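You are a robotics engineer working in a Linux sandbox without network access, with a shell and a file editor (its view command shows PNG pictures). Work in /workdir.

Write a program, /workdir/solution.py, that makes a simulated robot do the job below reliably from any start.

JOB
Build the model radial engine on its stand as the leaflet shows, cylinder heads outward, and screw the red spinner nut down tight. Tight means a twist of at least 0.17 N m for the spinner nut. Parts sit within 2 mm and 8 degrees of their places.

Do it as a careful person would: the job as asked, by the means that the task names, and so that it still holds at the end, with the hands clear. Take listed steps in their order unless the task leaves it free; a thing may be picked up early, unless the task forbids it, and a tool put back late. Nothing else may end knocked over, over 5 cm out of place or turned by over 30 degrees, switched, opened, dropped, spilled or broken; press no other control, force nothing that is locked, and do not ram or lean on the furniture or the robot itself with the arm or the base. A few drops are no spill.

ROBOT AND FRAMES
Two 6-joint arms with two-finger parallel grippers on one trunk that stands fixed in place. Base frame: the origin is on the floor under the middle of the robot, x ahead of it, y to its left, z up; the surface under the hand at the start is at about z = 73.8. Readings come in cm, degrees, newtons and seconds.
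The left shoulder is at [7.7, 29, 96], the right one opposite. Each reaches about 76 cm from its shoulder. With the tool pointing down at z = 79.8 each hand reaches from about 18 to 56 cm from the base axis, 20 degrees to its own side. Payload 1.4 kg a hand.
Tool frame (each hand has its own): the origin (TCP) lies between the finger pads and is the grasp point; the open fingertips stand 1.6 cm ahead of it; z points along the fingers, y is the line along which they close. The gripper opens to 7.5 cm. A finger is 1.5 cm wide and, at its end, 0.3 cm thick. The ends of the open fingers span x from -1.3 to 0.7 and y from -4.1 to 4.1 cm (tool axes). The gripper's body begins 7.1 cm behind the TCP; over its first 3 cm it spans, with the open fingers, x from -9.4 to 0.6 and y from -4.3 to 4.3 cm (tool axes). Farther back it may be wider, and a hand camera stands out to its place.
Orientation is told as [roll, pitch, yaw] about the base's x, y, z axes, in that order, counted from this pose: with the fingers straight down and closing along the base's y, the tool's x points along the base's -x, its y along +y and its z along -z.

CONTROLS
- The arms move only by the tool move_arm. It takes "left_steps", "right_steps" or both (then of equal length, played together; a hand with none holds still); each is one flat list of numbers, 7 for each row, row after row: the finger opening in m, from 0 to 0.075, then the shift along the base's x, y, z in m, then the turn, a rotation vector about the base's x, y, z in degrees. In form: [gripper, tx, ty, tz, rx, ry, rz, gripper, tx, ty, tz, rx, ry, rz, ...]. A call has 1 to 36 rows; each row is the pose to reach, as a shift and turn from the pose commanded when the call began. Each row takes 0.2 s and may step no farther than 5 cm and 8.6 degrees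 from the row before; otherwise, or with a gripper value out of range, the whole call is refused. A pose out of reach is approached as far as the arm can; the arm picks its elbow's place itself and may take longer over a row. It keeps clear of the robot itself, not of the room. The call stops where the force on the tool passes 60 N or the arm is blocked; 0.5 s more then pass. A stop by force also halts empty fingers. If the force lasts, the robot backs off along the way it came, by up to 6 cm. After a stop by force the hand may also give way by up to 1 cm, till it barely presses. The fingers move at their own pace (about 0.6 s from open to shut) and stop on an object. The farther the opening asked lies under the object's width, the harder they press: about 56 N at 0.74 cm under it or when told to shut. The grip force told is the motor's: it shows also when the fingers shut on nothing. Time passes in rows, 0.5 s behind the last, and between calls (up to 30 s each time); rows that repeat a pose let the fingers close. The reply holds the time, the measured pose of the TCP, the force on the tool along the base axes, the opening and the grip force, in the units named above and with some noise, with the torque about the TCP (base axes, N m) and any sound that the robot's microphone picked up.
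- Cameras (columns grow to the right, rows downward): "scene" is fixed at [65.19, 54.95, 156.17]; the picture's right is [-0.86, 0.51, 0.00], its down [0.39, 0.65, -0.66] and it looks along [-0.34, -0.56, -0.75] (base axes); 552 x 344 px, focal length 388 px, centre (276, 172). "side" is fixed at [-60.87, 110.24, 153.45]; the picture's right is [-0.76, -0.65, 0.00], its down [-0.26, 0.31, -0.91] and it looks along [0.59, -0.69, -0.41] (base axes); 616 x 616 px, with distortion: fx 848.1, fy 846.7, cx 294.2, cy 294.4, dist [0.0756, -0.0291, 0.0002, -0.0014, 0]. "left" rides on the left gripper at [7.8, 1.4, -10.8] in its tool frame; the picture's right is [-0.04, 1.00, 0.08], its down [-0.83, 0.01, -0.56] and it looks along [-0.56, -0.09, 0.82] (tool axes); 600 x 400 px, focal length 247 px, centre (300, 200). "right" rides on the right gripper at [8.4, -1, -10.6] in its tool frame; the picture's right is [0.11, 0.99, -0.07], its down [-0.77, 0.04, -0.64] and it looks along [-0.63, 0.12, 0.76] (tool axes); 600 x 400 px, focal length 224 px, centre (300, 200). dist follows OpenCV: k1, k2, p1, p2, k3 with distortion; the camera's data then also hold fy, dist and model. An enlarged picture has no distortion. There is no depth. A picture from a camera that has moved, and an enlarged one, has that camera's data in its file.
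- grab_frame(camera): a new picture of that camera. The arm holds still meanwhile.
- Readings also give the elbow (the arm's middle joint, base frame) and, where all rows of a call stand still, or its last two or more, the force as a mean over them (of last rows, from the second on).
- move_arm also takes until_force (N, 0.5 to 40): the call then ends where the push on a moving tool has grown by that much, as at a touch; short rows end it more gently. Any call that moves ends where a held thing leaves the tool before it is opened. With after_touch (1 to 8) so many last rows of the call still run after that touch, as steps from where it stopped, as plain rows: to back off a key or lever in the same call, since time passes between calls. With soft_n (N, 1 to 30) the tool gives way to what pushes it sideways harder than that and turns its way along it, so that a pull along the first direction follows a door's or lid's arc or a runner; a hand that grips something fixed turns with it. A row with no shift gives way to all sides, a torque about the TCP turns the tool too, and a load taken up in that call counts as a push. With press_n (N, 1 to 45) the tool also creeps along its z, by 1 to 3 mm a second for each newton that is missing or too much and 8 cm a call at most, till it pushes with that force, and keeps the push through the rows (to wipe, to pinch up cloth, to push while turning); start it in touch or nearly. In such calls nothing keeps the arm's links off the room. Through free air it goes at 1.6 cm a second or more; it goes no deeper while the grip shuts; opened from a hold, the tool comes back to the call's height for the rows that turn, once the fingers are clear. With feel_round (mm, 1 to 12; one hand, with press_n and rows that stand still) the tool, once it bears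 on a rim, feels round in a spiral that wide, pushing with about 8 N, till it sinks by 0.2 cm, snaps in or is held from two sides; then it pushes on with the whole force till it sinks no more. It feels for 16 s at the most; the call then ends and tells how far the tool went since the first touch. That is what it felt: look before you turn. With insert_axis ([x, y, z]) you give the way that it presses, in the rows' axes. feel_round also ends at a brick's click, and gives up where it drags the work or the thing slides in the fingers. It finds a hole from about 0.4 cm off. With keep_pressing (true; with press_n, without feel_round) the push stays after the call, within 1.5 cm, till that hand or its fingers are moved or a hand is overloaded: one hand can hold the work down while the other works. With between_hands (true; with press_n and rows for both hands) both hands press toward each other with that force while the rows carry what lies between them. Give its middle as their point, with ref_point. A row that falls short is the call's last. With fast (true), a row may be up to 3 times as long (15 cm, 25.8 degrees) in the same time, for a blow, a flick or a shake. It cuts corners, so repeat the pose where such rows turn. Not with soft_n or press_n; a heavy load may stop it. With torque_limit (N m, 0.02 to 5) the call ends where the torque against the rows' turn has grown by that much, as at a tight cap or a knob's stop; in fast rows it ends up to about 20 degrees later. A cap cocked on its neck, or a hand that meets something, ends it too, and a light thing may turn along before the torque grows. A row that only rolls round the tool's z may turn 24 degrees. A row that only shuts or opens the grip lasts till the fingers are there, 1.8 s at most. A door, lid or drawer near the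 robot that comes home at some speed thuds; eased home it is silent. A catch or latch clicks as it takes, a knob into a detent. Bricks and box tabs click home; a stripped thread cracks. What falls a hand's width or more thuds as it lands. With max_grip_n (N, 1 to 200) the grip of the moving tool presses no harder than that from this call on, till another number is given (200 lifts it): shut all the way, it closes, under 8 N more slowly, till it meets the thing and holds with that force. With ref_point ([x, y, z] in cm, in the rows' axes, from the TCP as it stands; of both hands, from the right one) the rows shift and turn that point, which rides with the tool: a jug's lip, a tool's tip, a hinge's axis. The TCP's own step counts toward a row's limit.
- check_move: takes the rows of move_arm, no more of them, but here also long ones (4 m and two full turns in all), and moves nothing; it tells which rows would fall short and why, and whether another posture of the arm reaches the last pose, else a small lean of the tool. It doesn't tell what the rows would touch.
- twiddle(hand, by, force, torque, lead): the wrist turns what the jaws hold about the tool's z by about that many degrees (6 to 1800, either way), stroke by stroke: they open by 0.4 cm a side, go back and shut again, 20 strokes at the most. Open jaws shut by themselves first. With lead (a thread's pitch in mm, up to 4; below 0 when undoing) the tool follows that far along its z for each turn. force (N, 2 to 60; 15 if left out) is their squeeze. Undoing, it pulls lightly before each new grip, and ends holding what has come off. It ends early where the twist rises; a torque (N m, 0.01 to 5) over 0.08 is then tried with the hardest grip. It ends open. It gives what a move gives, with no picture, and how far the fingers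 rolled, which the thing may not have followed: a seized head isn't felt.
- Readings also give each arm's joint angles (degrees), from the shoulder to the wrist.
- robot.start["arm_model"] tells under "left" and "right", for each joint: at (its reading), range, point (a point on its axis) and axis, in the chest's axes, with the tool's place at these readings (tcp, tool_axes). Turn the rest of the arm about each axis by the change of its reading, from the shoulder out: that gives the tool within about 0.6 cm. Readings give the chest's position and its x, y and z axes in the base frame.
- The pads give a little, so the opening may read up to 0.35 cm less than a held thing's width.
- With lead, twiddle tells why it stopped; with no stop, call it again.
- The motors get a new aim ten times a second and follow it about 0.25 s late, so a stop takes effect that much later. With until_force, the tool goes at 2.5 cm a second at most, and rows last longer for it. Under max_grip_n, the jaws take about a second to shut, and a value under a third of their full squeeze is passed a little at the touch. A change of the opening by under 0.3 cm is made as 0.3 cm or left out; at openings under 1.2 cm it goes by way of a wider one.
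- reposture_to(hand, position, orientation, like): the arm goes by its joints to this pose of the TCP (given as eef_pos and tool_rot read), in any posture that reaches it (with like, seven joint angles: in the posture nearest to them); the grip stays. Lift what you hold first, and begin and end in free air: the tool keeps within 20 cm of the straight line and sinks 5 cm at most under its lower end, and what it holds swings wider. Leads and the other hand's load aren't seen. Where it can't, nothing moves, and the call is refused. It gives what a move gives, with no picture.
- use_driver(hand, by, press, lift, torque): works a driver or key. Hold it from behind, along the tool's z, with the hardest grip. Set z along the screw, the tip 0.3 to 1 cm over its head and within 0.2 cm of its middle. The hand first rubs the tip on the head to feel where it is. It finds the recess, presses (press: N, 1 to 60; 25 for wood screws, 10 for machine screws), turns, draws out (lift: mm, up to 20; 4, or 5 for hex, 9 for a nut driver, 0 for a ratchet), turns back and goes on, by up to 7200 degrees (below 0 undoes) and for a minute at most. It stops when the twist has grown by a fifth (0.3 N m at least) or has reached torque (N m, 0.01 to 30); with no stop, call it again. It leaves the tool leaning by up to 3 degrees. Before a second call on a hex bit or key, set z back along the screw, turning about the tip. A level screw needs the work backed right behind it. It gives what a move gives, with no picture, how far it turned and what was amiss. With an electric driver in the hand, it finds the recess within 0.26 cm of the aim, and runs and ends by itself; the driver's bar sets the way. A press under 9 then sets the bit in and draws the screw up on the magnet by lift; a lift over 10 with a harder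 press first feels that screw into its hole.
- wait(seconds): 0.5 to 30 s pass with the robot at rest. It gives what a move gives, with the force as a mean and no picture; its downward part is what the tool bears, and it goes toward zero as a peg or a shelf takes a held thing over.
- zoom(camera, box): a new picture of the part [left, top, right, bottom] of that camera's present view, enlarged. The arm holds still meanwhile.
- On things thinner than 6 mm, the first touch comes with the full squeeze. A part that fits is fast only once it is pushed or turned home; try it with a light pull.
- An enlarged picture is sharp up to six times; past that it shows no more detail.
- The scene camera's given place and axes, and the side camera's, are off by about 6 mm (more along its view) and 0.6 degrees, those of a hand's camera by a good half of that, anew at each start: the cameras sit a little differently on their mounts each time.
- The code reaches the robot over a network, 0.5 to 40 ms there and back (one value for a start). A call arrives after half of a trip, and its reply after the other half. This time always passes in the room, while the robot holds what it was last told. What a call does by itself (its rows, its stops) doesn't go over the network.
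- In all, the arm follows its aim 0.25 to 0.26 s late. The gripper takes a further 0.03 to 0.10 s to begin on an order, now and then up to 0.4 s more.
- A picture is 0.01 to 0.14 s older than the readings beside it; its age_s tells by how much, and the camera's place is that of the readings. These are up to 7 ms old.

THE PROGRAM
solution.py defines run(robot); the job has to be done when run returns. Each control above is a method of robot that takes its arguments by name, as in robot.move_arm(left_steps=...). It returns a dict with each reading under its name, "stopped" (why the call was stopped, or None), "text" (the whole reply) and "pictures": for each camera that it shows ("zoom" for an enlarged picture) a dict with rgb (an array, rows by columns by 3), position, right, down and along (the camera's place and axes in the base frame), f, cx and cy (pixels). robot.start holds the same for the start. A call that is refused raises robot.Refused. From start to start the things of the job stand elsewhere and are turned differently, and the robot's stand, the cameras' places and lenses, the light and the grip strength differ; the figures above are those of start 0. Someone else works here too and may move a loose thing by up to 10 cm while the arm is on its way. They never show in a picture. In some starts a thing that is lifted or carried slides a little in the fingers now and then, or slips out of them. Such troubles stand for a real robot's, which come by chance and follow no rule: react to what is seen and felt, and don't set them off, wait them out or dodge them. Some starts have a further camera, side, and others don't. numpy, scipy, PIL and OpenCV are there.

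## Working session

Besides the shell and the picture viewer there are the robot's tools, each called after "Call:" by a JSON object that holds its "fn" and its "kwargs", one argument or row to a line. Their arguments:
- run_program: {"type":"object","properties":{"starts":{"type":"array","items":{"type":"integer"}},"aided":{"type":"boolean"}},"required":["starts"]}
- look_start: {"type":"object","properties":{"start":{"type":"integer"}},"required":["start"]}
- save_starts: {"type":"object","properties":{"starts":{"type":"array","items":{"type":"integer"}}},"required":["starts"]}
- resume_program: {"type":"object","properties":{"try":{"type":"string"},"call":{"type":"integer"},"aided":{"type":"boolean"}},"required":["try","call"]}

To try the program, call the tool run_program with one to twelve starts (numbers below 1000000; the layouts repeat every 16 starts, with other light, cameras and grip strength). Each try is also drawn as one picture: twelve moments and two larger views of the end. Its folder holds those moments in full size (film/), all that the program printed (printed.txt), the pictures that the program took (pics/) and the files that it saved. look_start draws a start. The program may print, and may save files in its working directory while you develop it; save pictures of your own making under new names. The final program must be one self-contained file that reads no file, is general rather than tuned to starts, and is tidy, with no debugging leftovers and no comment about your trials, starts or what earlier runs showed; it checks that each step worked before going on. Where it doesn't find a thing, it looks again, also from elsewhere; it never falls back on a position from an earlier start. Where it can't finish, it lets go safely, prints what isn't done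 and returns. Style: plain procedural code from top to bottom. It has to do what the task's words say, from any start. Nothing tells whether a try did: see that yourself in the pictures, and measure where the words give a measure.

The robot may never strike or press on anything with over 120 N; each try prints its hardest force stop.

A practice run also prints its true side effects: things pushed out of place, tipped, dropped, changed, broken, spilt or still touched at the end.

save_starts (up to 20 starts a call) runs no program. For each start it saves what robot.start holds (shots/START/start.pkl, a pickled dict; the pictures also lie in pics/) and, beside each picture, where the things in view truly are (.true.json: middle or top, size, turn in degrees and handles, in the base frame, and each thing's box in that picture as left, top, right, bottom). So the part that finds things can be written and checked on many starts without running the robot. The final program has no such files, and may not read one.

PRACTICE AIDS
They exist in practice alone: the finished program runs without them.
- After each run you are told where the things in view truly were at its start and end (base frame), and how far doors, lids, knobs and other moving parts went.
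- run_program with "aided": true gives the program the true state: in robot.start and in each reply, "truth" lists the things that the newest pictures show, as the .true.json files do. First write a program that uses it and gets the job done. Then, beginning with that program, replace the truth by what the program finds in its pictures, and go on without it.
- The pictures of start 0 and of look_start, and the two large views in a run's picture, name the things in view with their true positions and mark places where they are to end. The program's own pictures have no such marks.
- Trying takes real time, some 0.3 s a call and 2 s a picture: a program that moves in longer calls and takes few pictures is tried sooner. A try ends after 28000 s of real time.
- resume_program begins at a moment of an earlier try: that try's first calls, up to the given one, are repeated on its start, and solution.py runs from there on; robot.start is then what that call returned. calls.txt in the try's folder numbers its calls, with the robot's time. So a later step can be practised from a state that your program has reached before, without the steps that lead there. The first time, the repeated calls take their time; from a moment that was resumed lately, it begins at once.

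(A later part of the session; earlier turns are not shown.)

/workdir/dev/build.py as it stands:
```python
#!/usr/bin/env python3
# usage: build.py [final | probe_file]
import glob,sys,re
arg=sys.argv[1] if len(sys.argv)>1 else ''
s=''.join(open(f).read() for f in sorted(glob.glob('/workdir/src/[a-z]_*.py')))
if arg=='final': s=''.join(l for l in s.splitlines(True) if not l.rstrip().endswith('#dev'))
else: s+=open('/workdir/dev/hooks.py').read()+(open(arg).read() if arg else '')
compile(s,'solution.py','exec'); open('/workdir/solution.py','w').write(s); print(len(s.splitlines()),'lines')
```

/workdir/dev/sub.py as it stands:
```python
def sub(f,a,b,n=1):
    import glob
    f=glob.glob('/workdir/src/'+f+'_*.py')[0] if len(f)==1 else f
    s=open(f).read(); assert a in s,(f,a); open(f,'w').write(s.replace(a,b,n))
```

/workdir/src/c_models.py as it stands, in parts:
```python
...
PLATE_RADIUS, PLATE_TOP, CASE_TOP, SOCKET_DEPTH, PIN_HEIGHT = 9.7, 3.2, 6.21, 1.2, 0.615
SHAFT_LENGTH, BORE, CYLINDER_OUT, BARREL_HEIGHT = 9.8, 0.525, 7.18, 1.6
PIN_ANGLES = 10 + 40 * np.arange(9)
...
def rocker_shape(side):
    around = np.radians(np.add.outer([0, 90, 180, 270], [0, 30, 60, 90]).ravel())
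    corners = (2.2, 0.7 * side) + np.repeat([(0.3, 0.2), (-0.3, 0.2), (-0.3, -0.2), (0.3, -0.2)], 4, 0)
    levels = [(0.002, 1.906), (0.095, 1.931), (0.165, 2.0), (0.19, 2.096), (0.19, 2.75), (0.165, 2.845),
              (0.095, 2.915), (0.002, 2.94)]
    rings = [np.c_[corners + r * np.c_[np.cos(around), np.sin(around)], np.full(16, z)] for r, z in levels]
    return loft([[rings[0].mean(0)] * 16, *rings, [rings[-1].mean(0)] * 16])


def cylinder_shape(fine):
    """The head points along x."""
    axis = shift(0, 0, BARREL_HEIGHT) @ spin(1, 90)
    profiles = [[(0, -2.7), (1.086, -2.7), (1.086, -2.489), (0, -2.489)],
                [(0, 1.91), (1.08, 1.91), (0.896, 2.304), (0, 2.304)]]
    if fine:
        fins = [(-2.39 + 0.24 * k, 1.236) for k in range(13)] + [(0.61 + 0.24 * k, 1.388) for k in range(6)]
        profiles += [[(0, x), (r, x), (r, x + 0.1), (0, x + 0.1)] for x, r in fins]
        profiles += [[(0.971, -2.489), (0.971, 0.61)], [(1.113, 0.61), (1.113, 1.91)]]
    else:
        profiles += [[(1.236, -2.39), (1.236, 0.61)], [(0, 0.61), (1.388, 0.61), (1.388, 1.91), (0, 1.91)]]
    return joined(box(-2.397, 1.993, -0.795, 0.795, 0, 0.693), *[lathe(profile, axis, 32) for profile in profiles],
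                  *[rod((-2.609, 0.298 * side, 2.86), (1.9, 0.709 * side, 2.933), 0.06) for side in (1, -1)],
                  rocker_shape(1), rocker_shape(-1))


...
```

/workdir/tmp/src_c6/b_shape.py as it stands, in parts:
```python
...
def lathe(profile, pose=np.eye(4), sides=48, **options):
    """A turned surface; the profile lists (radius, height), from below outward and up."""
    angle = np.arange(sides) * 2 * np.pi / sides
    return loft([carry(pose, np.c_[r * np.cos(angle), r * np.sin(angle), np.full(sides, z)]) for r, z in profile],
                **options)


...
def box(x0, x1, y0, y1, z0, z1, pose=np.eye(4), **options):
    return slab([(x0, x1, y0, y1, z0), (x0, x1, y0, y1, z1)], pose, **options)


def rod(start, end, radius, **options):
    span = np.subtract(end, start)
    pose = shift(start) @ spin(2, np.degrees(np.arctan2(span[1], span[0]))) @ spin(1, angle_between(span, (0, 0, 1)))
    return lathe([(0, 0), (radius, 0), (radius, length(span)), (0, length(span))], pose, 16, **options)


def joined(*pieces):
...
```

```bash
cd /workdir && cat src/k_handling.py src/l_ring.py src/m_nut.py src/z_run.py
```

```text
# ---------------------------------------------------------------- close looks

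def look_at(w, arm, kind, pose, margin):
    return close_up(w, arm, carry(pose, kind.shape.hull.middle), kind.shape.hull.radius + margin)


def see_lying(w, arm, part):
    """Measures a loose part from where the hand is; tells whether it still lies there, and forgets it if not."""
    kind, others, middle = part.kind, obstacles(w, part)[1:], carry(part.pose, part.kind.shape.hull.middle)
    view, poses = look_at(w, arm, kind, part.pose, 1.5), [part.pose]
    if not on_stand(w, middle):
        turns = turns_on_table(w, kind, kind.rests if lean(part.pose) > 30 else kind.rests[:1], middle)
        poses.append(match(w, [view], kind, turns, middle, others).pose)
    starts = [levelled(view, kind.shape, search(view, kind.shape, [pose], 1.0, others)[0][1], pose[2, 3])
              for pose in poses if pose is not None]
    result = best_of(measure(view, kind, pose, stiffness((1, 1, 0.2), 5), others, 0.1) for pose in starts)
    note("lying", kind.name, result.support, offset(part.pose, alike(kind, result.pose, part.pose)), "lean", lean(result.pose), "z", result.pose[2, 3] - w.stand[2, 3])  #dev
    overlay(view, [(kind.fine, result.pose)], f"lying {result.support:.2f}", others)  #dev
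    if result.support < LIKELY:
        note("NOT THERE")  #dev
        forget(w, part)
        w.refuted.append(part)
        return False
    part.pose = alike(kind, upright(result.pose) if lean(result.pose) < 5 else result.pose, part.pose)
    return True


def see_held(w, arm):
    """Measures how a part sits in the fingers, in which it may have slid or turned; returns the picture."""
    part, kind, others = arm.held, arm.held.kind, [(w.engine, w.stand)]
    pose = arm.tool @ part.in_hand
    view = look_at(w, arm, kind, pose, 1)
    if outline(view, kind.shape, pose, others)[3].sum() < 0.6 * outline(view, kind.shape, pose)[3].sum():
        note("held hidden")  #dev
        return view
    belief = stiffness((0.3, 0.06, 0.3), (3, 6, 2), arm.tool)
    results = [measure(view, kind, pose, belief, others, 0.12)]
    if part.support and not close_to(pose, alike(kind, results[0].pose, pose), 0.12, 2):
        unmoved = measure(view, kind, pose, 100 * belief, others, 0.02)
        results = [unmoved] if unmoved.support > results[0].support - 0.03 else results
    if results[0].support < (part.support or 1) - 0.05:
        turned, line = arm.tool @ spin(1, np.arange(-40, 41, 4)) @ part.in_hand, unit(pose[:3, 3] - view.pose[:3, 3])
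        starts = search(view, kind.shape, np.vstack([raised(turned, k * line) for k in (-0.5, 0, 0.5, 1)]), 1.2, others)
        found = [measure(view, kind, start, belief, others, 0.1) for _, start in starts[:4]]
        results += [result for result in found if result.support > results[0].support + 0.03]
    result = best_of(results)
    seen = inverse(arm.tool) @ alike(kind, result.pose, pose)
    note("held", np.array([r.support for r in results]), int(result.seen), offset(part.in_hand, seen), "gap", arm.gap, "SLID" * bool(part.support and not close_to(part.in_hand, seen, 0.25, 4)))  #dev
    overlay(view, [(kind.fine, result.pose)], f"held {result.support:.2f}", others)  #dev
    if result.support > 0.5:
        part.in_hand, part.support = seen, result.support
    return view


def see_seat(w, arm, view, seat, part_body):
    """Where a seat on the engine is, as seen from this posture of the arm; None where the engine doesn't show."""
    views = [view, close_up(w, arm, carry(w.stand, (0, 0, CASE_TOP)), PLATE_RADIUS)]
    result = fit(views, w.engine, w.stand, stiffness(0.3, 0.5), [part_body], 0.25)
    if result.support < SURE:
        starts = search(views[1], w.engine, w.stand @ spin(2, np.arange(-8, 9, 2)), 2, [part_body], 0.12)[:3]
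        result = best_of([result] + [fit(views, w.engine, pose, stiffness(0.5, (0.5, 0.5, 2)), [part_body], 0.3)
                                     for _, pose in starts])
    note("engine", result.support, int(result.seen), offset(w.stand, result.pose), "WEAK" * bool(result.support < 0.68))  #dev
    overlay(views[-1], [(w.engine, result.pose)], f"engine {result.support:.2f}", [part_body])  #dev
    w.in_doubt |= result.support < LIKELY or not close_to(result.pose, w.stand, 1.1, 5)
    return result.pose @ inverse(w.stand) @ seat if result.support > LIKELY else None


def sits(view, kind, pose, seat, short=0.0, aside=0.2):
    """Whether a measured pose is that of the seat, or up to short above it; along the line of sight the measure is
    less sure."""
    miss = offset(seat, alike(kind, pose, seat))
    miss[2] -= np.clip(miss[2], -0.15, short)
    line = unit(carry(pose, kind.shape.hull.middle) - view.pose[:3, 3])
    along = miss[:3] @ line
    note("sits?", kind.name, offset(seat, alike(kind, pose, seat)), "along", along, "across", length(miss[:3] - along * line))  #dev
    return abs(along) < 0.4 and length(miss[:3] - along * line) < aside and length(miss[3:]) < 6


def inspect(w, arm, part, goal):
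    """Whether a part that was let go sits in its seat, as seen from where the hand is or else from better places.
    A part that lies beside its seat counts as loose again."""
    kind, others, results = part.kind, [(w.engine, w.stand)], []
    part.pose, w.astray = goal, part
    w.loose.append(part)
    for hand, bearing in ((arm.hand, None), (arm.hand, -10), (OTHER[arm.hand], -50), (arm.hand, -70)):
        arm = w.arms[hand]
        if bearing and not (park(w, w.arms[OTHER[hand]]) and aim_camera(w, arm, goal[:3, 3], 22, bearing * SIDE[hand], 25)):
            continue
        view = look_at(w, arm, kind, goal, 1.5)
        if (seat := see_seat(w, arm, view, goal, (kind.shape, goal))) is None:
            continue
        result = best_of(measure(view, kind, pose, stiffness(0.3, 4), others, 0.1)
                         for pose in (seat, search(view, kind.shape, [seat], 1.2, others)[0][1]))
        overlay(view, [(kind.fine, result.pose)], f"released {result.support:.2f}", others)  #dev
        note("RELEASED" if not bearing else "REVIEWED", result.support, int(result.seen))  #dev
        if result.support > LIKELY and result.seen > 150:
            result.pose = goal @ inverse(seat) @ result.pose
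            results.append(result)
            if sits(view, kind, fused(kind, results), goal, aside=0.35 if kind.name == "ignition ring" else 0.2):
                part.pose = levelled(view, kind.shape, result.pose, goal[2, 3])
                forget(w, part)
                return True
    if len(results) > 1:
        part.pose, part.unseated = fused(kind, results), True
    else:
        forget(w, part)
    note("NOT SEATED", len(results))  #dev
    return False


# ---------------------------------------------------------------- taking parts up and putting them down

def still_holds(w, arm):
    if arm.held and not arm.aim_known:
        set_fingers(w, arm, 0)
    if arm.held and arm.gap < 0.45 * arm.held.width:
        note("LOST", arm.held.kind.name, arm.tool[:3, 3])  #dev
        w.astray, arm.held.pose, arm.held = arm.held, arm.tool, None
    return arm.held is not None


def has_slid(leg):
    return not close_to(inverse(leg.grasp.tool), leg.part.in_hand, 0.35, 4)


def let_go(w, arm, opening, height=HOVER):
    set_fingers(w, arm, opening)
    arm.held = None
    slide(w, arm, raised(arm.tool, height * way_out(arm.tool)))


def forget(w, part):
    w.loose = [other for other in w.loose if other is not part]


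def build_in(w, part, pose):
    part.pose = pose
    w.built.append(part)
    piece = moved(part.kind.shape, inverse(w.stand) @ pose)
    if part.kind.name == "propeller":  # its blades may turn
        piece = Record(edges=piece.edges[length(piece.edges[:, :2]) < 1.5 * w.scale], solids=piece.solids[:1])
    w.engine = joined(w.engine, piece)
    if len(w.built + w.loose) == sum(kind.count for kind in w.kinds.values()):
        w.astray = None


def pick(w, leg):
    """Looks at the part from above, grips it and lifts it; tells whether it is in the hand."""
    arm, part, grasp = leg.arm, leg.part, leg.grasp
    arm.opening, hold = grasp.opening, inverse(part.pose) @ leg.take
    park(w, w.arms[OTHER[arm.hand]])
    if not travel(w, arm, raised(leg.take, max(HOVER, lying_place(w, part).above) * way_out(leg.take))):
        arm.failed.append(leg.take)
        return False
    if not see_lying(w, arm, part):
        arm.failed.append(leg.take)
        return False
    tool, place = part.pose @ hold, lying_place(w, part)
    if (not close_to(leg.take, tool, 2, 20) or reach_cost(w, arm, tool, place, 0.8) == np.inf
            or crowding_cost(w, arm, part.kind, grasp, tool, place, 0.35) == np.inf):
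        note("REPLAN pick")  #dev
        return False
    leg.take = tool
    if home_in(w, arm, raised(tool, 2.5 * way_out(tool))) and home_in(w, arm, tool):
        note("at", offset(tool, arm.tool))  #dev
        set_fingers(w, arm, 0)
    note("shut", arm.gap, grasp.width, offset(tool, arm.tool))  #dev
    if not -0.6 < arm.gap - grasp.width < 0.25:
        note("BAD GRIP", arm.gap)  #dev
        let_go(w, arm, grasp.opening)
        arm.failed.append(tool)
        see_lying(w, arm, part)
        return False
    forget(w, part)
    arm.held, part.width, part.support = part, grasp.width, None
    part.in_hand = inverse(arm.tool) @ tool @ inverse(grasp.tool)
    part.in_hand[1, 3] = inverse(grasp.tool)[1, 3]
    slide(w, arm, raised(tool, (0, 0, place.above)))
    if still_holds(w, arm):
        see_held(w, arm)
    return still_holds(w, arm)


def bring(w, leg, seat_allowed):
    """Carries the held part to just above where it goes."""
    arm = leg.arm
    for _ in range(6):
        if not still_holds(w, arm) or not replan(w, leg, seat_allowed):
            return False
        arrived = travel(w, arm, raised(leg.put, (0, 0, leg.place.above + 1.2)))
        if not still_holds(w, arm):
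            return False
        leg.view = see_held(w, arm)
        if not arrived:
            arm.failed.append(leg.put)
        elif not has_slid(leg):
            return True
    return False


def insert(w, leg):
    """Lines the held part up with its seat and lowers it; where it lands beside the seat, lifts it and tries anew."""
    arm, part, place, shape = leg.arm, leg.part, leg.place, leg.part.kind.shape
    goal = leg.put @ inverse(leg.grasp.tool)
    stages = np.unique(np.maximum(place.rim - np.array([1.7, 3.7, np.inf]), place.short - 0.35))[::-1]
    aside, scatter = np.zeros(3), np.random.default_rng(len(arm.failed))
    seat = see_seat(w, arm, leg.view, goal, (shape, arm.tool @ part.in_hand))
    for attempt in range(8):
        if seat is None or has_slid(leg):
            break
        tool = seat @ inverse(part.in_hand)
        start = max(place.rim + 0.6, arm.tool[2, 3] - tool[2, 3] - 0.4)
        push(w, arm, [raised(tool, (0, 0, height)) for height in (start, place.rim + 0.45)], 0.8)
        if not still_holds(w, arm):
            break
        renew_aim(w, arm)
        seat = see_seat(w, arm, see_held(w, arm), goal, (shape, arm.tool @ part.in_hand))
        if seat is None or has_slid(leg):
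            break
        note("rel", offset(seat, arm.tool @ part.in_hand))  #dev
        tool = shift(aside) @ seat @ inverse(part.in_hand)
        push(w, arm, [raised(tool, (0, 0, height)) for height in (place.rim + 0.3, stages[0])], 0.3)
        for reached, height in zip(stages, stages[1:]):
            if still_holds(w, arm) and arm.tool[2, 3] - tool[2, 3] < reached + 1.1:
                push(w, arm, [raised(tool, (0, 0, height))], 0.8)
        note("down", attempt, offset(seat, arm.tool @ part.in_hand), w.reply[arm.hand + "_wrist_force"])  #dev
        if not still_holds(w, arm):
            break
        view = see_held(w, arm)
        seat = leg.seat = see_seat(w, arm, view, goal, (shape, arm.tool @ part.in_hand))
        if seat is not None and sits(view, part.kind, arm.tool @ part.in_hand, seat, place.short):
            return True
        if seat is not None:
            miss = offset(seat, arm.tool @ part.in_hand)[:3]
            aside = np.clip(0.7 * aside - 0.4 * miss + scatter.normal(0, 0.02 * attempt, 3), -0.3, 0.3)
    note("INSERT FAILED")  #dev
    if not arm.held:
        set_fingers(w, arm, leg.grasp.opening)
    push(w, arm, [raised(arm.tool, (0, 0, leg.put[2, 3] + place.above + 1.2 - arm.tool[2, 3]))], 1.0)
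    return False


def set_down(w, leg):
    """Lowers the held part onto the board and leaves it there."""
    arm, part = leg.arm, leg.part
    part.pose = leg.put @ inverse(leg.grasp.tool)
    push(w, arm, [shift(0, 0, height) @ part.pose @ inverse(part.in_hand) for height in (1, -0.2)], 0.7)
    let_go(w, arm, leg.grasp.opening)
    w.loose.append(part)


def put(w, leg):
    """Seats the held part, or sets it down on the board where that is the plan or the seat can't be had."""
    arm, part, kind = leg.arm, leg.part, leg.part.kind
    for seat_allowed in (not leg.aside, not leg.aside, False):
        if not bring(w, leg, seat_allowed):
            break
        if not leg.place.seat:
            return set_down(w, leg)
        if insert(w, leg):
            if kind.name == "spinner nut":
                start_nut(w, leg)
            let_go(w, arm, leg.grasp.opening, max(HOVER, leg.place.above + 1))
            return finish(w, arm, part, leg.put @ inverse(leg.grasp.tool))
        arm.failed.append(leg.put)
    if still_holds(w, arm):
        note("PUT BACK")  #dev
        leg.put, leg.grasp.tool = leg.take, inverse(part.in_hand)
        if travel(w, arm, raised(leg.put, (0, 0, LIFT))):
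            set_down(w, leg)
        else:
            lay_down(w, arm)


def finish(w, arm, part, goal):
    """Counts a part as built in once it is seen to sit in its seat or, the nut, is screwed tight."""
    if part.kind.name == "spinner nut":
        done = screw_down(w, arm, part, goal)
    else:
        done = inspect(w, arm, part, goal) and (part.kind.name != "ignition ring" or centre_ring(w, arm, part, goal))
    if done:
        build_in(w, part, goal)


def lay_down(w, arm):
    """Lowers what the hand holds straight down until it touches, and lets go of it there."""
    if still_holds(w, arm):
        note("LAY DOWN")  #dev
        w.astray, pose = arm.held, arm.tool @ arm.held.in_hand
        w.astray.pose = resting(arm.held.kind.shape, pose, floor_at(w, pose[:3, 3]))
        path = straight(arm, arm.tool, w.astray.pose @ inverse(arm.held.in_hand))[0]
        play(w, arm, leading(arm, path, 0.5), until_force=8)
        let_go(w, arm, arm.gap + PLAY)


# ---------------------------------------------------------------- centring the ignition ring

RING_RADIUS, RING_WALL, NUDGE_OPENING = 4.0, 0.95, 1.4
RING_NUDGES = [((0, side * 5.55, 1.05), 0.6, 0, [0], [0], STEEP, 0) for side in (1, -1)]


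def see_ring(w, arm, part, goal):
    """Measures the ring where it lies on the crankcase; returns its seat as seen from here, None if it doesn't show."""
    view = look_at(w, arm, part.kind, goal, 1)
    if (seat := see_seat(w, arm, view, goal, (part.kind.shape, part.pose))) is None:
        return None
    result = measure(view, part.kind, seat, stiffness((0.3, 0.3, 0.03), (0.3, 0.3, 4)), [(w.engine, w.stand)], 0.15)
    note("RING", result.support, int(result.seen), offset(seat, result.pose)); overlay(view, [(part.kind.fine, result.pose)], "ring")  #dev
    if result.support < LIKELY:
        return None
    part.pose = goal @ inverse(seat) @ result.pose
    return seat


def nudge_for(w, nearer, part, goal):
    """An arm and a pose of its tool in which the back of a finger stands beside the ring, where that juts out."""
    beside = np.array([grasp.tool for grasp in grasps_for(w, RING_NUDGES)])
    tools = np.vstack(goal @ spin(2, np.arange(0, 360, 10))[:, None] @ beside)
    astray = angle_between(tools[:, :2, 3] - goal[:2, 3], part.pose[:2, 3] - goal[:2, 3])
    options = [(cost + 3 * (arm is not nearer), arm, tool) for arm in w.arms.values()
               for cost, tool in zip(reach_cost(w, arm, tools, Record(above=0, part=part)) + (astray / 12) ** 2, tools)]
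    for cost, arm, tool in sorted(options, key=lambda option: option[0]):
        if cost < 60 and clearance(arm, joints_for(arm, tool)[0], 2 * NUDGE_OPENING, obstacles(w, part))[0] > 0.1:
            note("nudge", arm.hand, cost, angle_between(tool[:2, 3] - goal[:2, 3], part.pose[:2, 3] - goal[:2, 3]), 180 - lean(tool))  #dev
            return arm, tool
    return nearer, None


def nudge_ring(w, arm, part, goal):
    """Opens the fingers beside the ring, a little wider each time, until the back of one has pushed it to the middle."""
    outward, beyond = unit(arm.tool[:2, 3] - goal[:2, 3]), None
    for _ in range(4):
        seat, juts = see_ring(w, arm, part, goal), outward @ (part.pose[:2, 3] - goal[:2, 3])
        if seat is None or juts < 0.05:
            break
        fingers = np.vstack([carry(inverse(seat) @ pose, FINGER_SKIN) for _, pose in gripper_bodies(arm.tool, arm.gap)[1:]])
        apart = length(fingers[fingers[:, 2] < RING_WALL * w.scale, :2]).min(initial=np.inf) - RING_RADIUS * w.scale
        if apart > 1.2:
            break
        beyond = -0.04 if beyond is None else beyond + 0.8 * juts
        set_fingers(w, arm, arm.gap + 2 * (apart + beyond))
        note("nudged", juts, "apart", apart, "beyond", beyond, "tips", fingers[:, 2].min(), arm.opening, arm.gap)  #dev
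        set_fingers(w, arm, NUDGE_OPENING)


def centre_ring(w, arm, part, goal):
    """The ring has more play round the brass gear than it may be off. Centres it; tells whether that worked."""
    w.loose.append(part)
    note("ring at", offset(goal, part.pose))  #dev
    for attempt in range(5):
        if length(part.pose[:2, 3] - goal[:2, 3]) < 0.08 + 0.02 * attempt:
            forget(w, part)
            return True
        arm, tool = nudge_for(w, arm, part, goal)
        if tool is None:
            break
        arm.opening = NUDGE_OPENING
        if park(w, w.arms[OTHER[arm.hand]]) and travel(w, arm, raised(tool, (0, 0, 2))):
            if (seat := see_ring(w, arm, part, goal)) is not None:
                beside = seat @ inverse(goal) @ tool
                if home_in(w, arm, raised(beside, (0, 0, 1.2))) and home_in(w, arm, beside):
                    nudge_ring(w, arm, part, goal)
                slide(w, arm, raised(beside, (0, 0, LIFT)))
        arm.failed.append(tool)
    return False


# ---------------------------------------------------------------- screwing the nut down

THREAD_TURNS, SNUG_TWIST, TIGHT_TWIST, LIGHT_GRIP, FULL_GRIP, STROKE_STEP = 6.6, 0.08, 0.26, 14, 200, 5


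def stroke_for(w, arm, seat, grasp):
    """Tool poses along the longest clockwise stroke about the shaft that the arm can make with a grasp on the nut."""
    tools = seat @ spin(2, np.arange(360, 0, -STROKE_STEP)) @ grasp.tool
    q, room = joints_for(arm, tools)
    good = np.minimum(room, joints_for(arm, raised(tools, (0, 0, 3)))[1]) > 4
    if good.any():
        good[good] = clearance(arm, q[good], grasp.opening, w.furniture) > 1
    runs = ndimage.label(np.tile(good, 2))[0]
    run = np.flatnonzero(runs == 1 + np.bincount(runs, minlength=2)[1:].argmax()) % len(tools)
    return tools[run[max(0, len(run) - 31) // 2:][:31]]


def turn_nut(w, arm, tools, pace, **options):
    return play(w, arm, leading(arm, joints_for(arm, tools[1:])[0], pace), **options)


def see_nut(w, arm, kind, goal, height):
    """The nut's seat as seen from here and how high the nut stands above it, or None where it isn't on the shaft."""
    view = look_at(w, arm, kind, goal, 1.5)
    if (seat := see_seat(w, arm, view, goal, (kind.shape, goal @ shift(0, 0, height)))) is None:
        return None
    result = best_of(measure(view, kind, seat @ shift(0, 0, start), stiffness((0.1, 0.1, 0.3), 3), [(w.engine, w.stand)], 0.2)
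                     for start in (height, 0.4))
    miss = offset(seat, alike(kind, result.pose, seat))
    note("NUT", result.support, miss); overlay(view, [(kind.shape, result.pose)], "nut")  #dev
    return (seat, miss[2]) if result.support > LIKELY and length(miss[:2]) < 0.5 and length(miss[3:]) < 10 else None


def start_nut(w, leg):
    """Gives the held nut its first turn, pressing it lightly onto the thread."""
    arm, held = leg.arm, leg.arm.tool @ leg.part.in_hand
    axis = shift(*leg.seat[:2, 3], held[2, 3])
    turns = spin(2, -STROKE_STEP * np.arange(max(4, len(stroke_for(w, arm, leg.place.pose, leg.grasp)))))
    turn_nut(w, arm, axis @ turns @ shift(0, 0, -0.25) @ shift(-held[:3, 3]) @ arm.tool, 3)


def screw_down(w, nearer, part, goal):
    """Runs the nut down with a light grip, and tightens it until the twist ends two strokes in a row."""
    kind, part.pose, w.astray = part.kind, goal, part
    options = product(w.arms.values(), [grasp for grasp in grasps_for(w, HOLDS[kind.name]) if lean(grasp.tool) > 125])
    arm, grasp = max(options, key=lambda option: len(stroke_for(w, option[0], goal, option[1]))
                     + 2 * (option[0] is nearer) - ((180 - lean(option[1].tool)) / 16) ** 2)
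    stroke, arm.opening = inverse(goal) @ stroke_for(w, arm, goal, grasp), grasp.opening
    note("strokes", arm.hand, len(stroke), 180 - lean(grasp.tool))  #dev
    w.loose.append(part)
    park(w, w.arms[OTHER[arm.hand]])
    arrived = len(stroke) > 1 and travel(w, arm, raised(goal @ stroke[0], (0, 0, 4)))
    forget(w, part)
    seen, turned, snug, stops = arrived and see_nut(w, arm, kind, goal, 0.7), 0, False, 0
    while seen and stops < 2 and turned < 2 * 360 * THREAD_TURNS:
        tools = seen[0] @ shift(0, 0, np.clip(seen[1], 0, 1) + 0.12) @ stroke
        renew_aim(w, arm)
        here = length(offset(arm.tool, tools)[:, 3:]).argmin()
        follow(w, arm, joints_for(arm, tools[here::-1])[0], 1.5)
        if seen := see_nut(w, arm, kind, goal, seen[1]):
            note("back", offset(tools[0], arm.tool), turned)  #dev
            snug = snug or 700 < turned <= 700 + 5 * (len(stroke) - 1)  #dev
            if snug or turned > 360 * THREAD_TURNS:
                set_fingers(w, arm, 0, max_grip_n=FULL_GRIP)
                snug = not turn_nut(w, arm, tools[:10], 0.5, torque_limit=TIGHT_TWIST)
            else:
                set_fingers(w, arm, 0, max_grip_n=LIGHT_GRIP)
                limit = SNUG_TWIST if seen[1] < 0.3 else TIGHT_TWIST
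                snug = not turn_nut(w, arm, raised(tools, (0, 0, -0.15)), 3, torque_limit=limit)
            snug = snug or w.reply[arm.hand + "_torque"][2] > 2 * SNUG_TWIST
            done = length(offset(tools[0], arm.tool)[3:])
            tight = "torque grew" in (w.reply["stopped"] or "") and seen[1] < 0.25 and arm.gap > 0.8 * grasp.width
            note("stroke", done, tight, arm.gap, w.reply[arm.hand + "_torque"], w.reply[arm.hand + "_grip_force"])  #dev
            stops, turned = tight * (1 + stops * (done < 30)), turned + max(done, 40)
            set_fingers(w, arm, grasp.opening, max_grip_n=FULL_GRIP)
    let_go(w, arm, grasp.opening)
    return stops == 2 and see_nut(w, arm, kind, goal, 0) is not None


# ---------------------------------------------------------------- the job

def fallen_home(w, kind):
    """A loose part of this kind that has fallen into a seat by itself, with that seat."""
    for part, seat in product(w.loose, free_seats(w, kind)):
        if part.kind is kind and not part.unseated:
            goal = alike(kind, seat.pose, part.pose)
            if close_to(raised(goal, (0, 0, seat.short / 2)), part.pose, 0.9, 14):
                return part, goal
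    return None


def build_one(w, kind):
    """Gets one more part of a kind built in; tells whether that worked."""
    before, vain_looks = len(w.built), 0
    for _ in range(16):
        checkpoint(w)  #dev
        if w.in_doubt:
            look_again(w)
        known, w.in_doubt = len(w.loose + w.built), False
        if found := fallen_home(w, kind):
            note("FALLEN HOME")  #dev
            forget(w, found[0])
            finish(w, w.arms["right"], *found)
        elif leg := next_leg(w, kind):
            if pick(w, leg):
                put(w, leg)
        else:
            note("NO PLAN")  #dev
            w.in_doubt, vain_looks = True, vain_looks + 1
        w.in_doubt |= len(w.loose + w.built) < known
        if len(w.built) > before or vain_looks > 3:
            break
    return len(w.built) > before


def build(w):
    """Builds the parts in, in the leaflet's order; stops at a part that can't be had or seated."""
    for kind in w.kinds.values():
        while lacking(kind, w.built):
            if not build_one(w, kind):
                return


def run(robot):
    robot = Counted(robot)  #dev
    w = Record(robot=robot, arms={hand: new_arm(hand, robot.start) for hand in SIDE}, built=[], loose=[], refuted=[],
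               astray=None, in_doubt=False)
    resize_kit(w, 1.0)
    take_in(w, robot.start)
    if robot.start["t"] > 1: w = resumed(robot); globals()["survey"] = lambda w: True  #dev
    try:
        if survey(w):
            build(w)
    except robot.Refused as refusal:
        print("The robot refused a call:", refusal)
    for arm in w.arms.values():
        lay_down(w, arm)
        park(w, arm)
    undone = [kind.name for kind in w.kinds.values() if lacking(kind, w.built)]
    print("Not done: " + ", ".join(undone) + "." if undone else "The engine is built and its spinner nut is tight.")
    print("calls", DEV.calls, "wait", int(DEV.wait), "cpu", int(time.process_time()))  #dev
```

```bash
cd /workdir && cp -r src tmp/src_c7 && cat dev/sub.py && cat tmp/cy3.py && sed -n 1,200p tmp/cy4.py && cat dev/hooks.py
```

```text
def sub(f,a,b,n=1):
    import glob
    f=glob.glob('/workdir/src/'+f+'_*.py')[0] if len(f)==1 else f
    s=open(f).read(); assert a in s,(f,a); open(f,'w').write(s.replace(a,b,n))
exec(open('/workdir/dev/base.py').read())
obs=pickle.load(open('tmp/seated.pkl','rb')); w=Record(); resize_kit(w,1.0)
for name,k in w.kinds.items():
    if sys.argv[1:] and name not in sys.argv[1:]: continue
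    for tag in 'HR':
        R=[]
        for o in obs:
            if o.kind!=name or o.tag!=tag: continue
            v=o.view; B=stiffness((0.3, 0.06, 0.3), (3, 6, 2), v.tool) if tag=='H' else stiffness(.3,4)
            r=measure(v,k,o.goal,B,[(o.engine,np.eye(4))],.12); d=offset(o.goal,alike(k,r.pose,o.goal))
            line=unit(carry(o.goal,k.shape.hull.middle)-v.pose[:3,3]); h=unit(line*(1,1,0))
            R.append([*(d[:3]@o.goal[:3,:3]),*(d[3:]@o.goal[:3,:3]),d[:3]@line,d[:3]@h,r.support])
        if R: print(f'{name:13}',tag,len(R),'xyz rxyz along horiz sup',np.median(R,0).round(2),'sd',(1.48*np.median(abs(R-np.median(R,0)),0)).round(2))
exec(open('/workdir/dev/base.py').read())
obs=[o for o in pickle.load(open('tmp/seated.pkl','rb')) if o.kind=='cylinder']
def cyl(H=1.6,x0=-2.7,r0=1.086,x1=-2.489,xh=1.91,rh=1.08,rh2=.896,xh2=2.304,f0=-2.39,p=.24,t=.1,rf=1.236,g0=.61,rg=1.388,c1=.971,c2=1.113,bx0=-2.397,bx1=1.993,by=.795,bz=.693,
        px=-2.609,py=.298,pz=2.86,qy=.709,qz=2.933,pr=.06,kx=2.2,ky=.7,ka=.3,kb=.2,kz0=1.906,kz1=2.94):
    axis=shift(0,0,H)@spin(1,90)
    prof=[[(0,x0),(r0,x0),(r0,x1),(0,x1)],[(0,xh),(rh,xh),(rh2,xh2),(0,xh2)]]
    fins=[(f0+p*k,rf) for k in range(13)]+[(g0+p*k,rg) for k in range(6)]
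    prof+=[[(0,x),(r,x),(r,x+t),(0,x+t)] for x,r in fins]+[[(c1,x1),(c1,g0)],[(c2,g0),(c2,xh)]]
    def rocker(side):
        around=np.radians(np.add.outer([0,90,180,270],[0,30,60,90]).ravel())
        corners=(kx,ky*side)+np.repeat([(ka,kb),(-ka,kb),(-ka,-kb),(ka,-kb)],4,0)
        lv=[(.002,0),(.095,.025),(.165,.095),(.19,.19)]; levels=[(r,kz0+z) for r,z in lv]+[(r,kz1-z) for r,z in lv[::-1]]
        rings=[np.c_[corners+r*np.c_[np.cos(around),np.sin(around)],np.full(16,z)] for r,z in levels]
        return loft([[rings[0].mean(0)]*16,*rings,[rings[-1].mean(0)]*16])
    return joined(box(bx0,bx1,-by,by,0,bz),*[lathe(q,axis,32) for q in prof],*[rod((px,py*s,pz),(1.9,qy*s,qz),pr) for s in (1,-1)],rocker(1),rocker(-1))
import inspect as I_
par={k:v.default for k,v in I_.signature(cyl).parameters.items()}
sel=obs[int(sys.argv[1])::5]
O=[]
for o in sel:
    o.view.smoothed={}
    O.append(Record(views=[o.view],pose=o.goal,expected=o.goal,belief=stiffness((.02,.02,.008),(1,.15,.3),o.goal),others=[(o.engine,np.eye(4))]))
del obs
p=fitparams(cyl,par,list(par),O,spreads=(1.5,1,1,.8,.8),sig=.05)


import pickle, time, os
np.set_printoptions(precision=2, suppress=True, linewidth=200)
DEV = Record(t0=time.time(), calls=0, pics=0, wait=0.0, log=None, reply={})
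def note(*a):
    if DEV.log is None: DEV.log = open("log.txt", "w", buffering=1)
    print(f"[{time.time()-DEV.t0:4.0f}s c{DEV.calls} p{DEV.pics}]", *[round(float(x), 2) if isinstance(x, (float, np.floating)) else x for x in a], file=DEV.log)
class Counted:
    def __init__(s, robot): s.r = robot; s.start = robot.start; s.Refused = robot.Refused
    def __getattr__(s, name):
        def f(**kw):
            t = time.time(); DEV.calls += 1
            r = getattr(s.r, name)(**kw); DEV.wait += time.time() - t; DEV.pics += len(r.get("pictures") or ())
            for k in r:
                if k not in s.start and "allow" not in k and k not in ("truth",) and "mean" not in k and "so far" not in k and name != "zoom": note("KEY", k, r[k])
            return r
        return f
def dump(name, thing):
    class P(pickle.Pickler):
        def reducer_override(s, o):
            if isinstance(o, Counted): return (type(None), ())
            if isinstance(o, Record) and hasattr(o, "smoothed"): return (Record, (), {**o.__dict__, "smoothed": {}})
            return NotImplemented
    with open(name + ".pkl", "wb") as f: P(f).dump(thing)
cv2.setNumThreads(1)
def remember(view, arm):
    with open("views.pkl", "ab") as f: pickle.dump((DEV.pics, view.pose, view.f, view.centre, arm.hand, arm.tool, arm.gap, arm.readings), f)
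    view.n = DEV.pics
def overlay(view, bodies, text="", others=()):
    im = (255 * (view.rgb[:, :, ::-1] / 255.) ** .75).astype("uint8").copy()
    for i, (shape, pose) in enumerate(bodies):
        P = outline(view, shape, pose, list(others) + [b for j, b in enumerate(bodies) if j != i], 4)[1]
        px = project(view, P).round().astype(int); im[px[:, 1], px[:, 0]] = [(0, 255, 0), (255, 255, 0), (255, 0, 255)][i % 3]
    cv2.putText(im, f"p{view.n} c{DEV.calls} {text}", (3, 14), 0, 0.5, (0, 255, 255), 1)
    cv2.imwrite(f"o{view.n:04d}.jpg", im, [cv2.IMWRITE_JPEG_QUALITY, 92])
def restored(robot, path):
    w = pickle.load(open(path, "rb")); w.robot = Counted(robot); DEV.calls = int(os.path.basename(path)[1:-4])
    resize_kit(w, w.scale)
    for p in w.loose + w.built + [a.held for a in w.arms.values() if a.held]: p.kind = w.kinds[p.kind.name]
    w.furniture = [w.furniture[0], (w.stand_shape, w.stand), w.leaflet]
    w.engine = joined(w.stand_shape, *[moved(p.kind.shape, inverse(w.stand) @ p.pose) for p in w.built])
    take_in(w, robot.start); return w
def checkpoint(w):
    kinds, shape = w.kinds, w.stand_shape
    parts = w.loose + w.built
    light = Record(**{**vars(w), "kinds": None, "stand_shape": None, "reply": {k: v for k, v in w.reply.items() if k != "pictures"},
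                      "loose": [Record(**{**vars(p), "kind": Record(name=p.kind.name)}) for p in w.loose], "built": [Record(**{**vars(p), "kind": Record(name=p.kind.name)}) for p in w.built],
                      "engine": None, "furniture": w.furniture[:1]})
    dump(f"w{DEV.calls}", light); pickle.dump(light.reply, open(f"w{DEV.calls}.key", "wb"))
    note("==== checkpoint", DEV.calls, "built", len(w.built))
def resumed(robot):
    import glob
    key = lambda r: list(r["left_eef_pos"]) + list(r["right_eef_pos"]) + [r["t"]]
    d = lambda f: round(length(np.subtract(key(pickle.load(open(f, "rb"))), key(robot.start))), 1)
    f = min(sorted(glob.glob("/workdir/runs/*/w[0-9]*.key")), key=d)
    w = restored(robot.r, f[:-4] + ".pkl"); note(f, d(f)); pass
    return w
```

```bash
cd /workdir && python3 dev/build.py && time python3 tmp/cy3.py cylinder && cat > tmp/e.py <<'E'
exec(open('dev/sub.py').read())
sub('c','9.8, 0.525, 7.18, 1.6','9.8, 0.525, 7.18, 1.61')
sub('c','''(0.19, 2.75), (0.165, 2.845),
              (0.095, 2.915), (0.002, 2.94)]''','''(0.19, 2.773), (0.165, 2.868),
              (0.095, 2.938), (0.002, 2.963)]''')
sub('c','''    profiles = [[(0, -2.7), (1.086, -2.7), (1.086, -2.489), (0, -2.489)],
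                [(0, 1.91), (1.08, 1.91), (0.896, 2.304), (0, 2.304)]]
    if fine:
        fins = [(-2.39 + 0.24 * k, 1.236) for k in range(13)] + [(0.61 + 0.24 * k, 1.388) for k in range(6)]
        profiles += [[(0, x), (r, x), (r, x + 0.1), (0, x + 0.1)] for x, r in fins]
        profiles += [[(0.971, -2.489), (0.971, 0.61)], [(1.113, 0.61), (1.113, 1.91)]]
    else:
        profiles += [[(1.236, -2.39), (1.236, 0.61)], [(0, 0.61), (1.388, 0.61), (1.388, 1.91), (0, 1.91)]]
    return joined(box(-2.397, 1.993, -0.795, 0.795, 0, 0.693), *[lathe(profile, axis, 32) for profile in profiles],
                  *[rod((-2.609, 0.298 * side, 2.86), (1.9, 0.709 * side, 2.933), 0.06) for side in (1, -1)],''',
'''    profiles = [[(0, -2.71), (1.096, -2.71), (1.096, -2.49), (0, -2.49)],
                [(0, 1.93), (1.094, 1.93), (0.904, 2.325), (0, 2.325)]]
    if fine:
        fins = [(-2.392 + 0.241 * k, 1.245) for k in range(13)] + [(0.615 + 0.241 * k, 1.395) for k in range(6)]
        profiles += [[(0, x), (r, x), (r, x + 0.11), (0, x + 0.11)] for x, r in fins]
        profiles += [[(0.95, -2.49), (0.95, 0.615)], [(1.113, 0.615), (1.113, 1.93)]]
    else:
        profiles += [[(1.245, -2.392), (1.245, 0.615)], [(0, 0.615), (1.395, 0.615), (1.395, 1.93), (0, 1.93)]]
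    return joined(box(-2.397, 2.0, -0.8, 0.8, 0, 0.744), *[lathe(profile, axis, 32) for profile in profiles],
                  *[rod((-2.612, 0.304 * side, 2.857), (1.9, 0.711 * side, 2.93), 0.09) for side in (1, -1)],''')
E
python3 tmp/e.py && python3 dev/build.py && time python3 tmp/cy3.py
```

```text
2088 lines
cylinder      H 188 xyz rxyz along horiz sup [ 0.08  0.    0.07  0.    0.03 -0.03 -0.11 -0.08  0.77] sd [0.09 0.05 0.02 0.44 0.25 0.27 0.05 0.05 0.04]
cylinder      R 188 xyz rxyz along horiz sup [ 0.03 -0.01  0.06 -0.28  0.01  0.01 -0.09 -0.06  0.8 ] sd [0.08 0.05 0.02 1.61 0.14 0.3  0.04 0.03 0.04]
2088 lines
crankshaft    H 21 xyz rxyz along horiz sup [-0.02 -0.04  0.06  0.79 -0.55 -0.02 -0.05 -0.04  0.8 ] sd [0.03 0.04 0.04 0.5  0.76 0.3  0.06 0.06 0.04]
crankshaft    R 21 xyz rxyz along horiz sup [-0.05 -0.06  0.02 -0.03  0.14 -0.07 -0.07 -0.07  0.84] sd [0.03 0.04 0.04 0.39 0.39 0.31 0.03 0.04 0.03]
cylinder      H 188 xyz rxyz along horiz sup [ 0.02 -0.    0.02  0.28 -0.03 -0.   -0.03 -0.02  0.8 ] sd [0.04 0.04 0.02 1.01 0.22 0.3  0.04 0.04 0.04]
cylinder      R 188 xyz rxyz along horiz sup [ 0.   -0.01 -0.01  0.02 -0.03  0.02  0.02  0.01  0.83] sd [0.03 0.03 0.02 0.21 0.17 0.31 0.03 0.03 0.03]
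brass gear    H 20 xyz rxyz along horiz sup [-0.01 -0.    0.07  0.03 -0.07 -0.   -0.07 -0.01  0.73] sd [0.14 0.07 0.11 0.18 0.16 0.   0.14 0.14 0.12]
brass gear    R 20 xyz rxyz along horiz sup [-0.07 -0.01  0.11  0.02  0.75 -0.   -0.14 -0.07  0.66] sd [0.04 0.05 0.04 0.29 1.47 0.   0.03 0.04 0.07]
ignition ring H 18 xyz rxyz along horiz sup [-0.16  0.01  0.28  0.53  4.82 -0.   -0.35 -0.14  0.55] sd [0.1  0.08 0.3  7.82 3.37 0.   0.27 0.12 0.08]
ignition ring R 18 xyz rxyz along horiz sup [-0.03 -0.01  0.05 -0.17 -0.07 -0.   -0.05  0.    0.87] sd [0.13 0.07 0.02 0.82 0.19 0.   0.03 0.11 0.04]
gear cover    H 20 xyz rxyz along horiz sup [-0.03  0.    0.05 -0.05 -0.03 -0.   -0.06 -0.03  0.85] sd [0.04 0.05 0.05 0.19 0.47 0.   0.05 0.05 0.06]
gear cover    R 20 xyz rxyz along horiz sup [-0.04  0.    0.08  0.09 -0.4   0.   -0.09 -0.03  0.9 ] sd [0.05 0.06 0.04 0.29 0.39 0.   0.05 0.07 0.03]
steel gear    H 20 xyz rxyz along horiz sup [ 0.06  0.   -0.01 -0.02  0.08  0.    0.06  0.06  0.65] sd [0.11 0.03 0.16 0.37 0.42 0.   0.24 0.11 0.08]
steel gear    R 20 xyz rxyz along horiz sup [ 0.   -0.01 -0.   -0.12 -0.66 -0.   -0.01  0.    0.67] sd [0.05 0.06 0.04 0.36 0.71 0.   0.06 0.05 0.03]
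nose case     H 19 xyz rxyz along horiz sup [ 0.04 -0.01  0.03  0.03  0.01  0.    0.02  0.04  0.83] sd [0.03 0.05 0.02 0.22 0.21 0.   0.05 0.04 0.03]
nose case     R 19 xyz rxyz along horiz sup [-0.01 -0.    0.06 -0.06 -0.27  0.   -0.06 -0.01  0.84] sd [0.04 0.03 0.05 0.15 0.15 0.   0.03 0.04 0.03]
spacer        H 19 xyz rxyz along horiz sup [ 0.04 -0.    0.01 -0.09 -0.19  0.    0.01  0.04  0.79] sd [0.06 0.04 0.03 0.24 0.2  0.   0.09 0.06 0.09]
spacer        R 19 xyz rxyz along horiz sup [ 0.01 -0.01 -0.   -0.1  -0.3  -0.   -0.    0.01  0.83] sd [0.05 0.03 0.05 0.24 0.15 0.   0.07 0.05 0.07]
propeller     H 19 xyz rxyz along horiz sup [-0.01  0.02  0.05  0.27 -0.14  0.03  0.01  0.01  0.8 ] sd [0.06 0.06 0.02 0.51 0.13 0.23 0.05 0.07 0.02]
propeller     R 19 xyz rxyz along horiz sup [-0.01  0.01  0.02  0.39 -0.04  0.13 -0.02 -0.02  0.82] sd [0.04 0.02 0.04 0.62 0.34 0.2  0.04 0.04 0.05]
real	0m32.413s
user	1m3.119s
sys	0m0.327s

real	0m52.904s
user	1m33.988s
sys	0m0.258s
```

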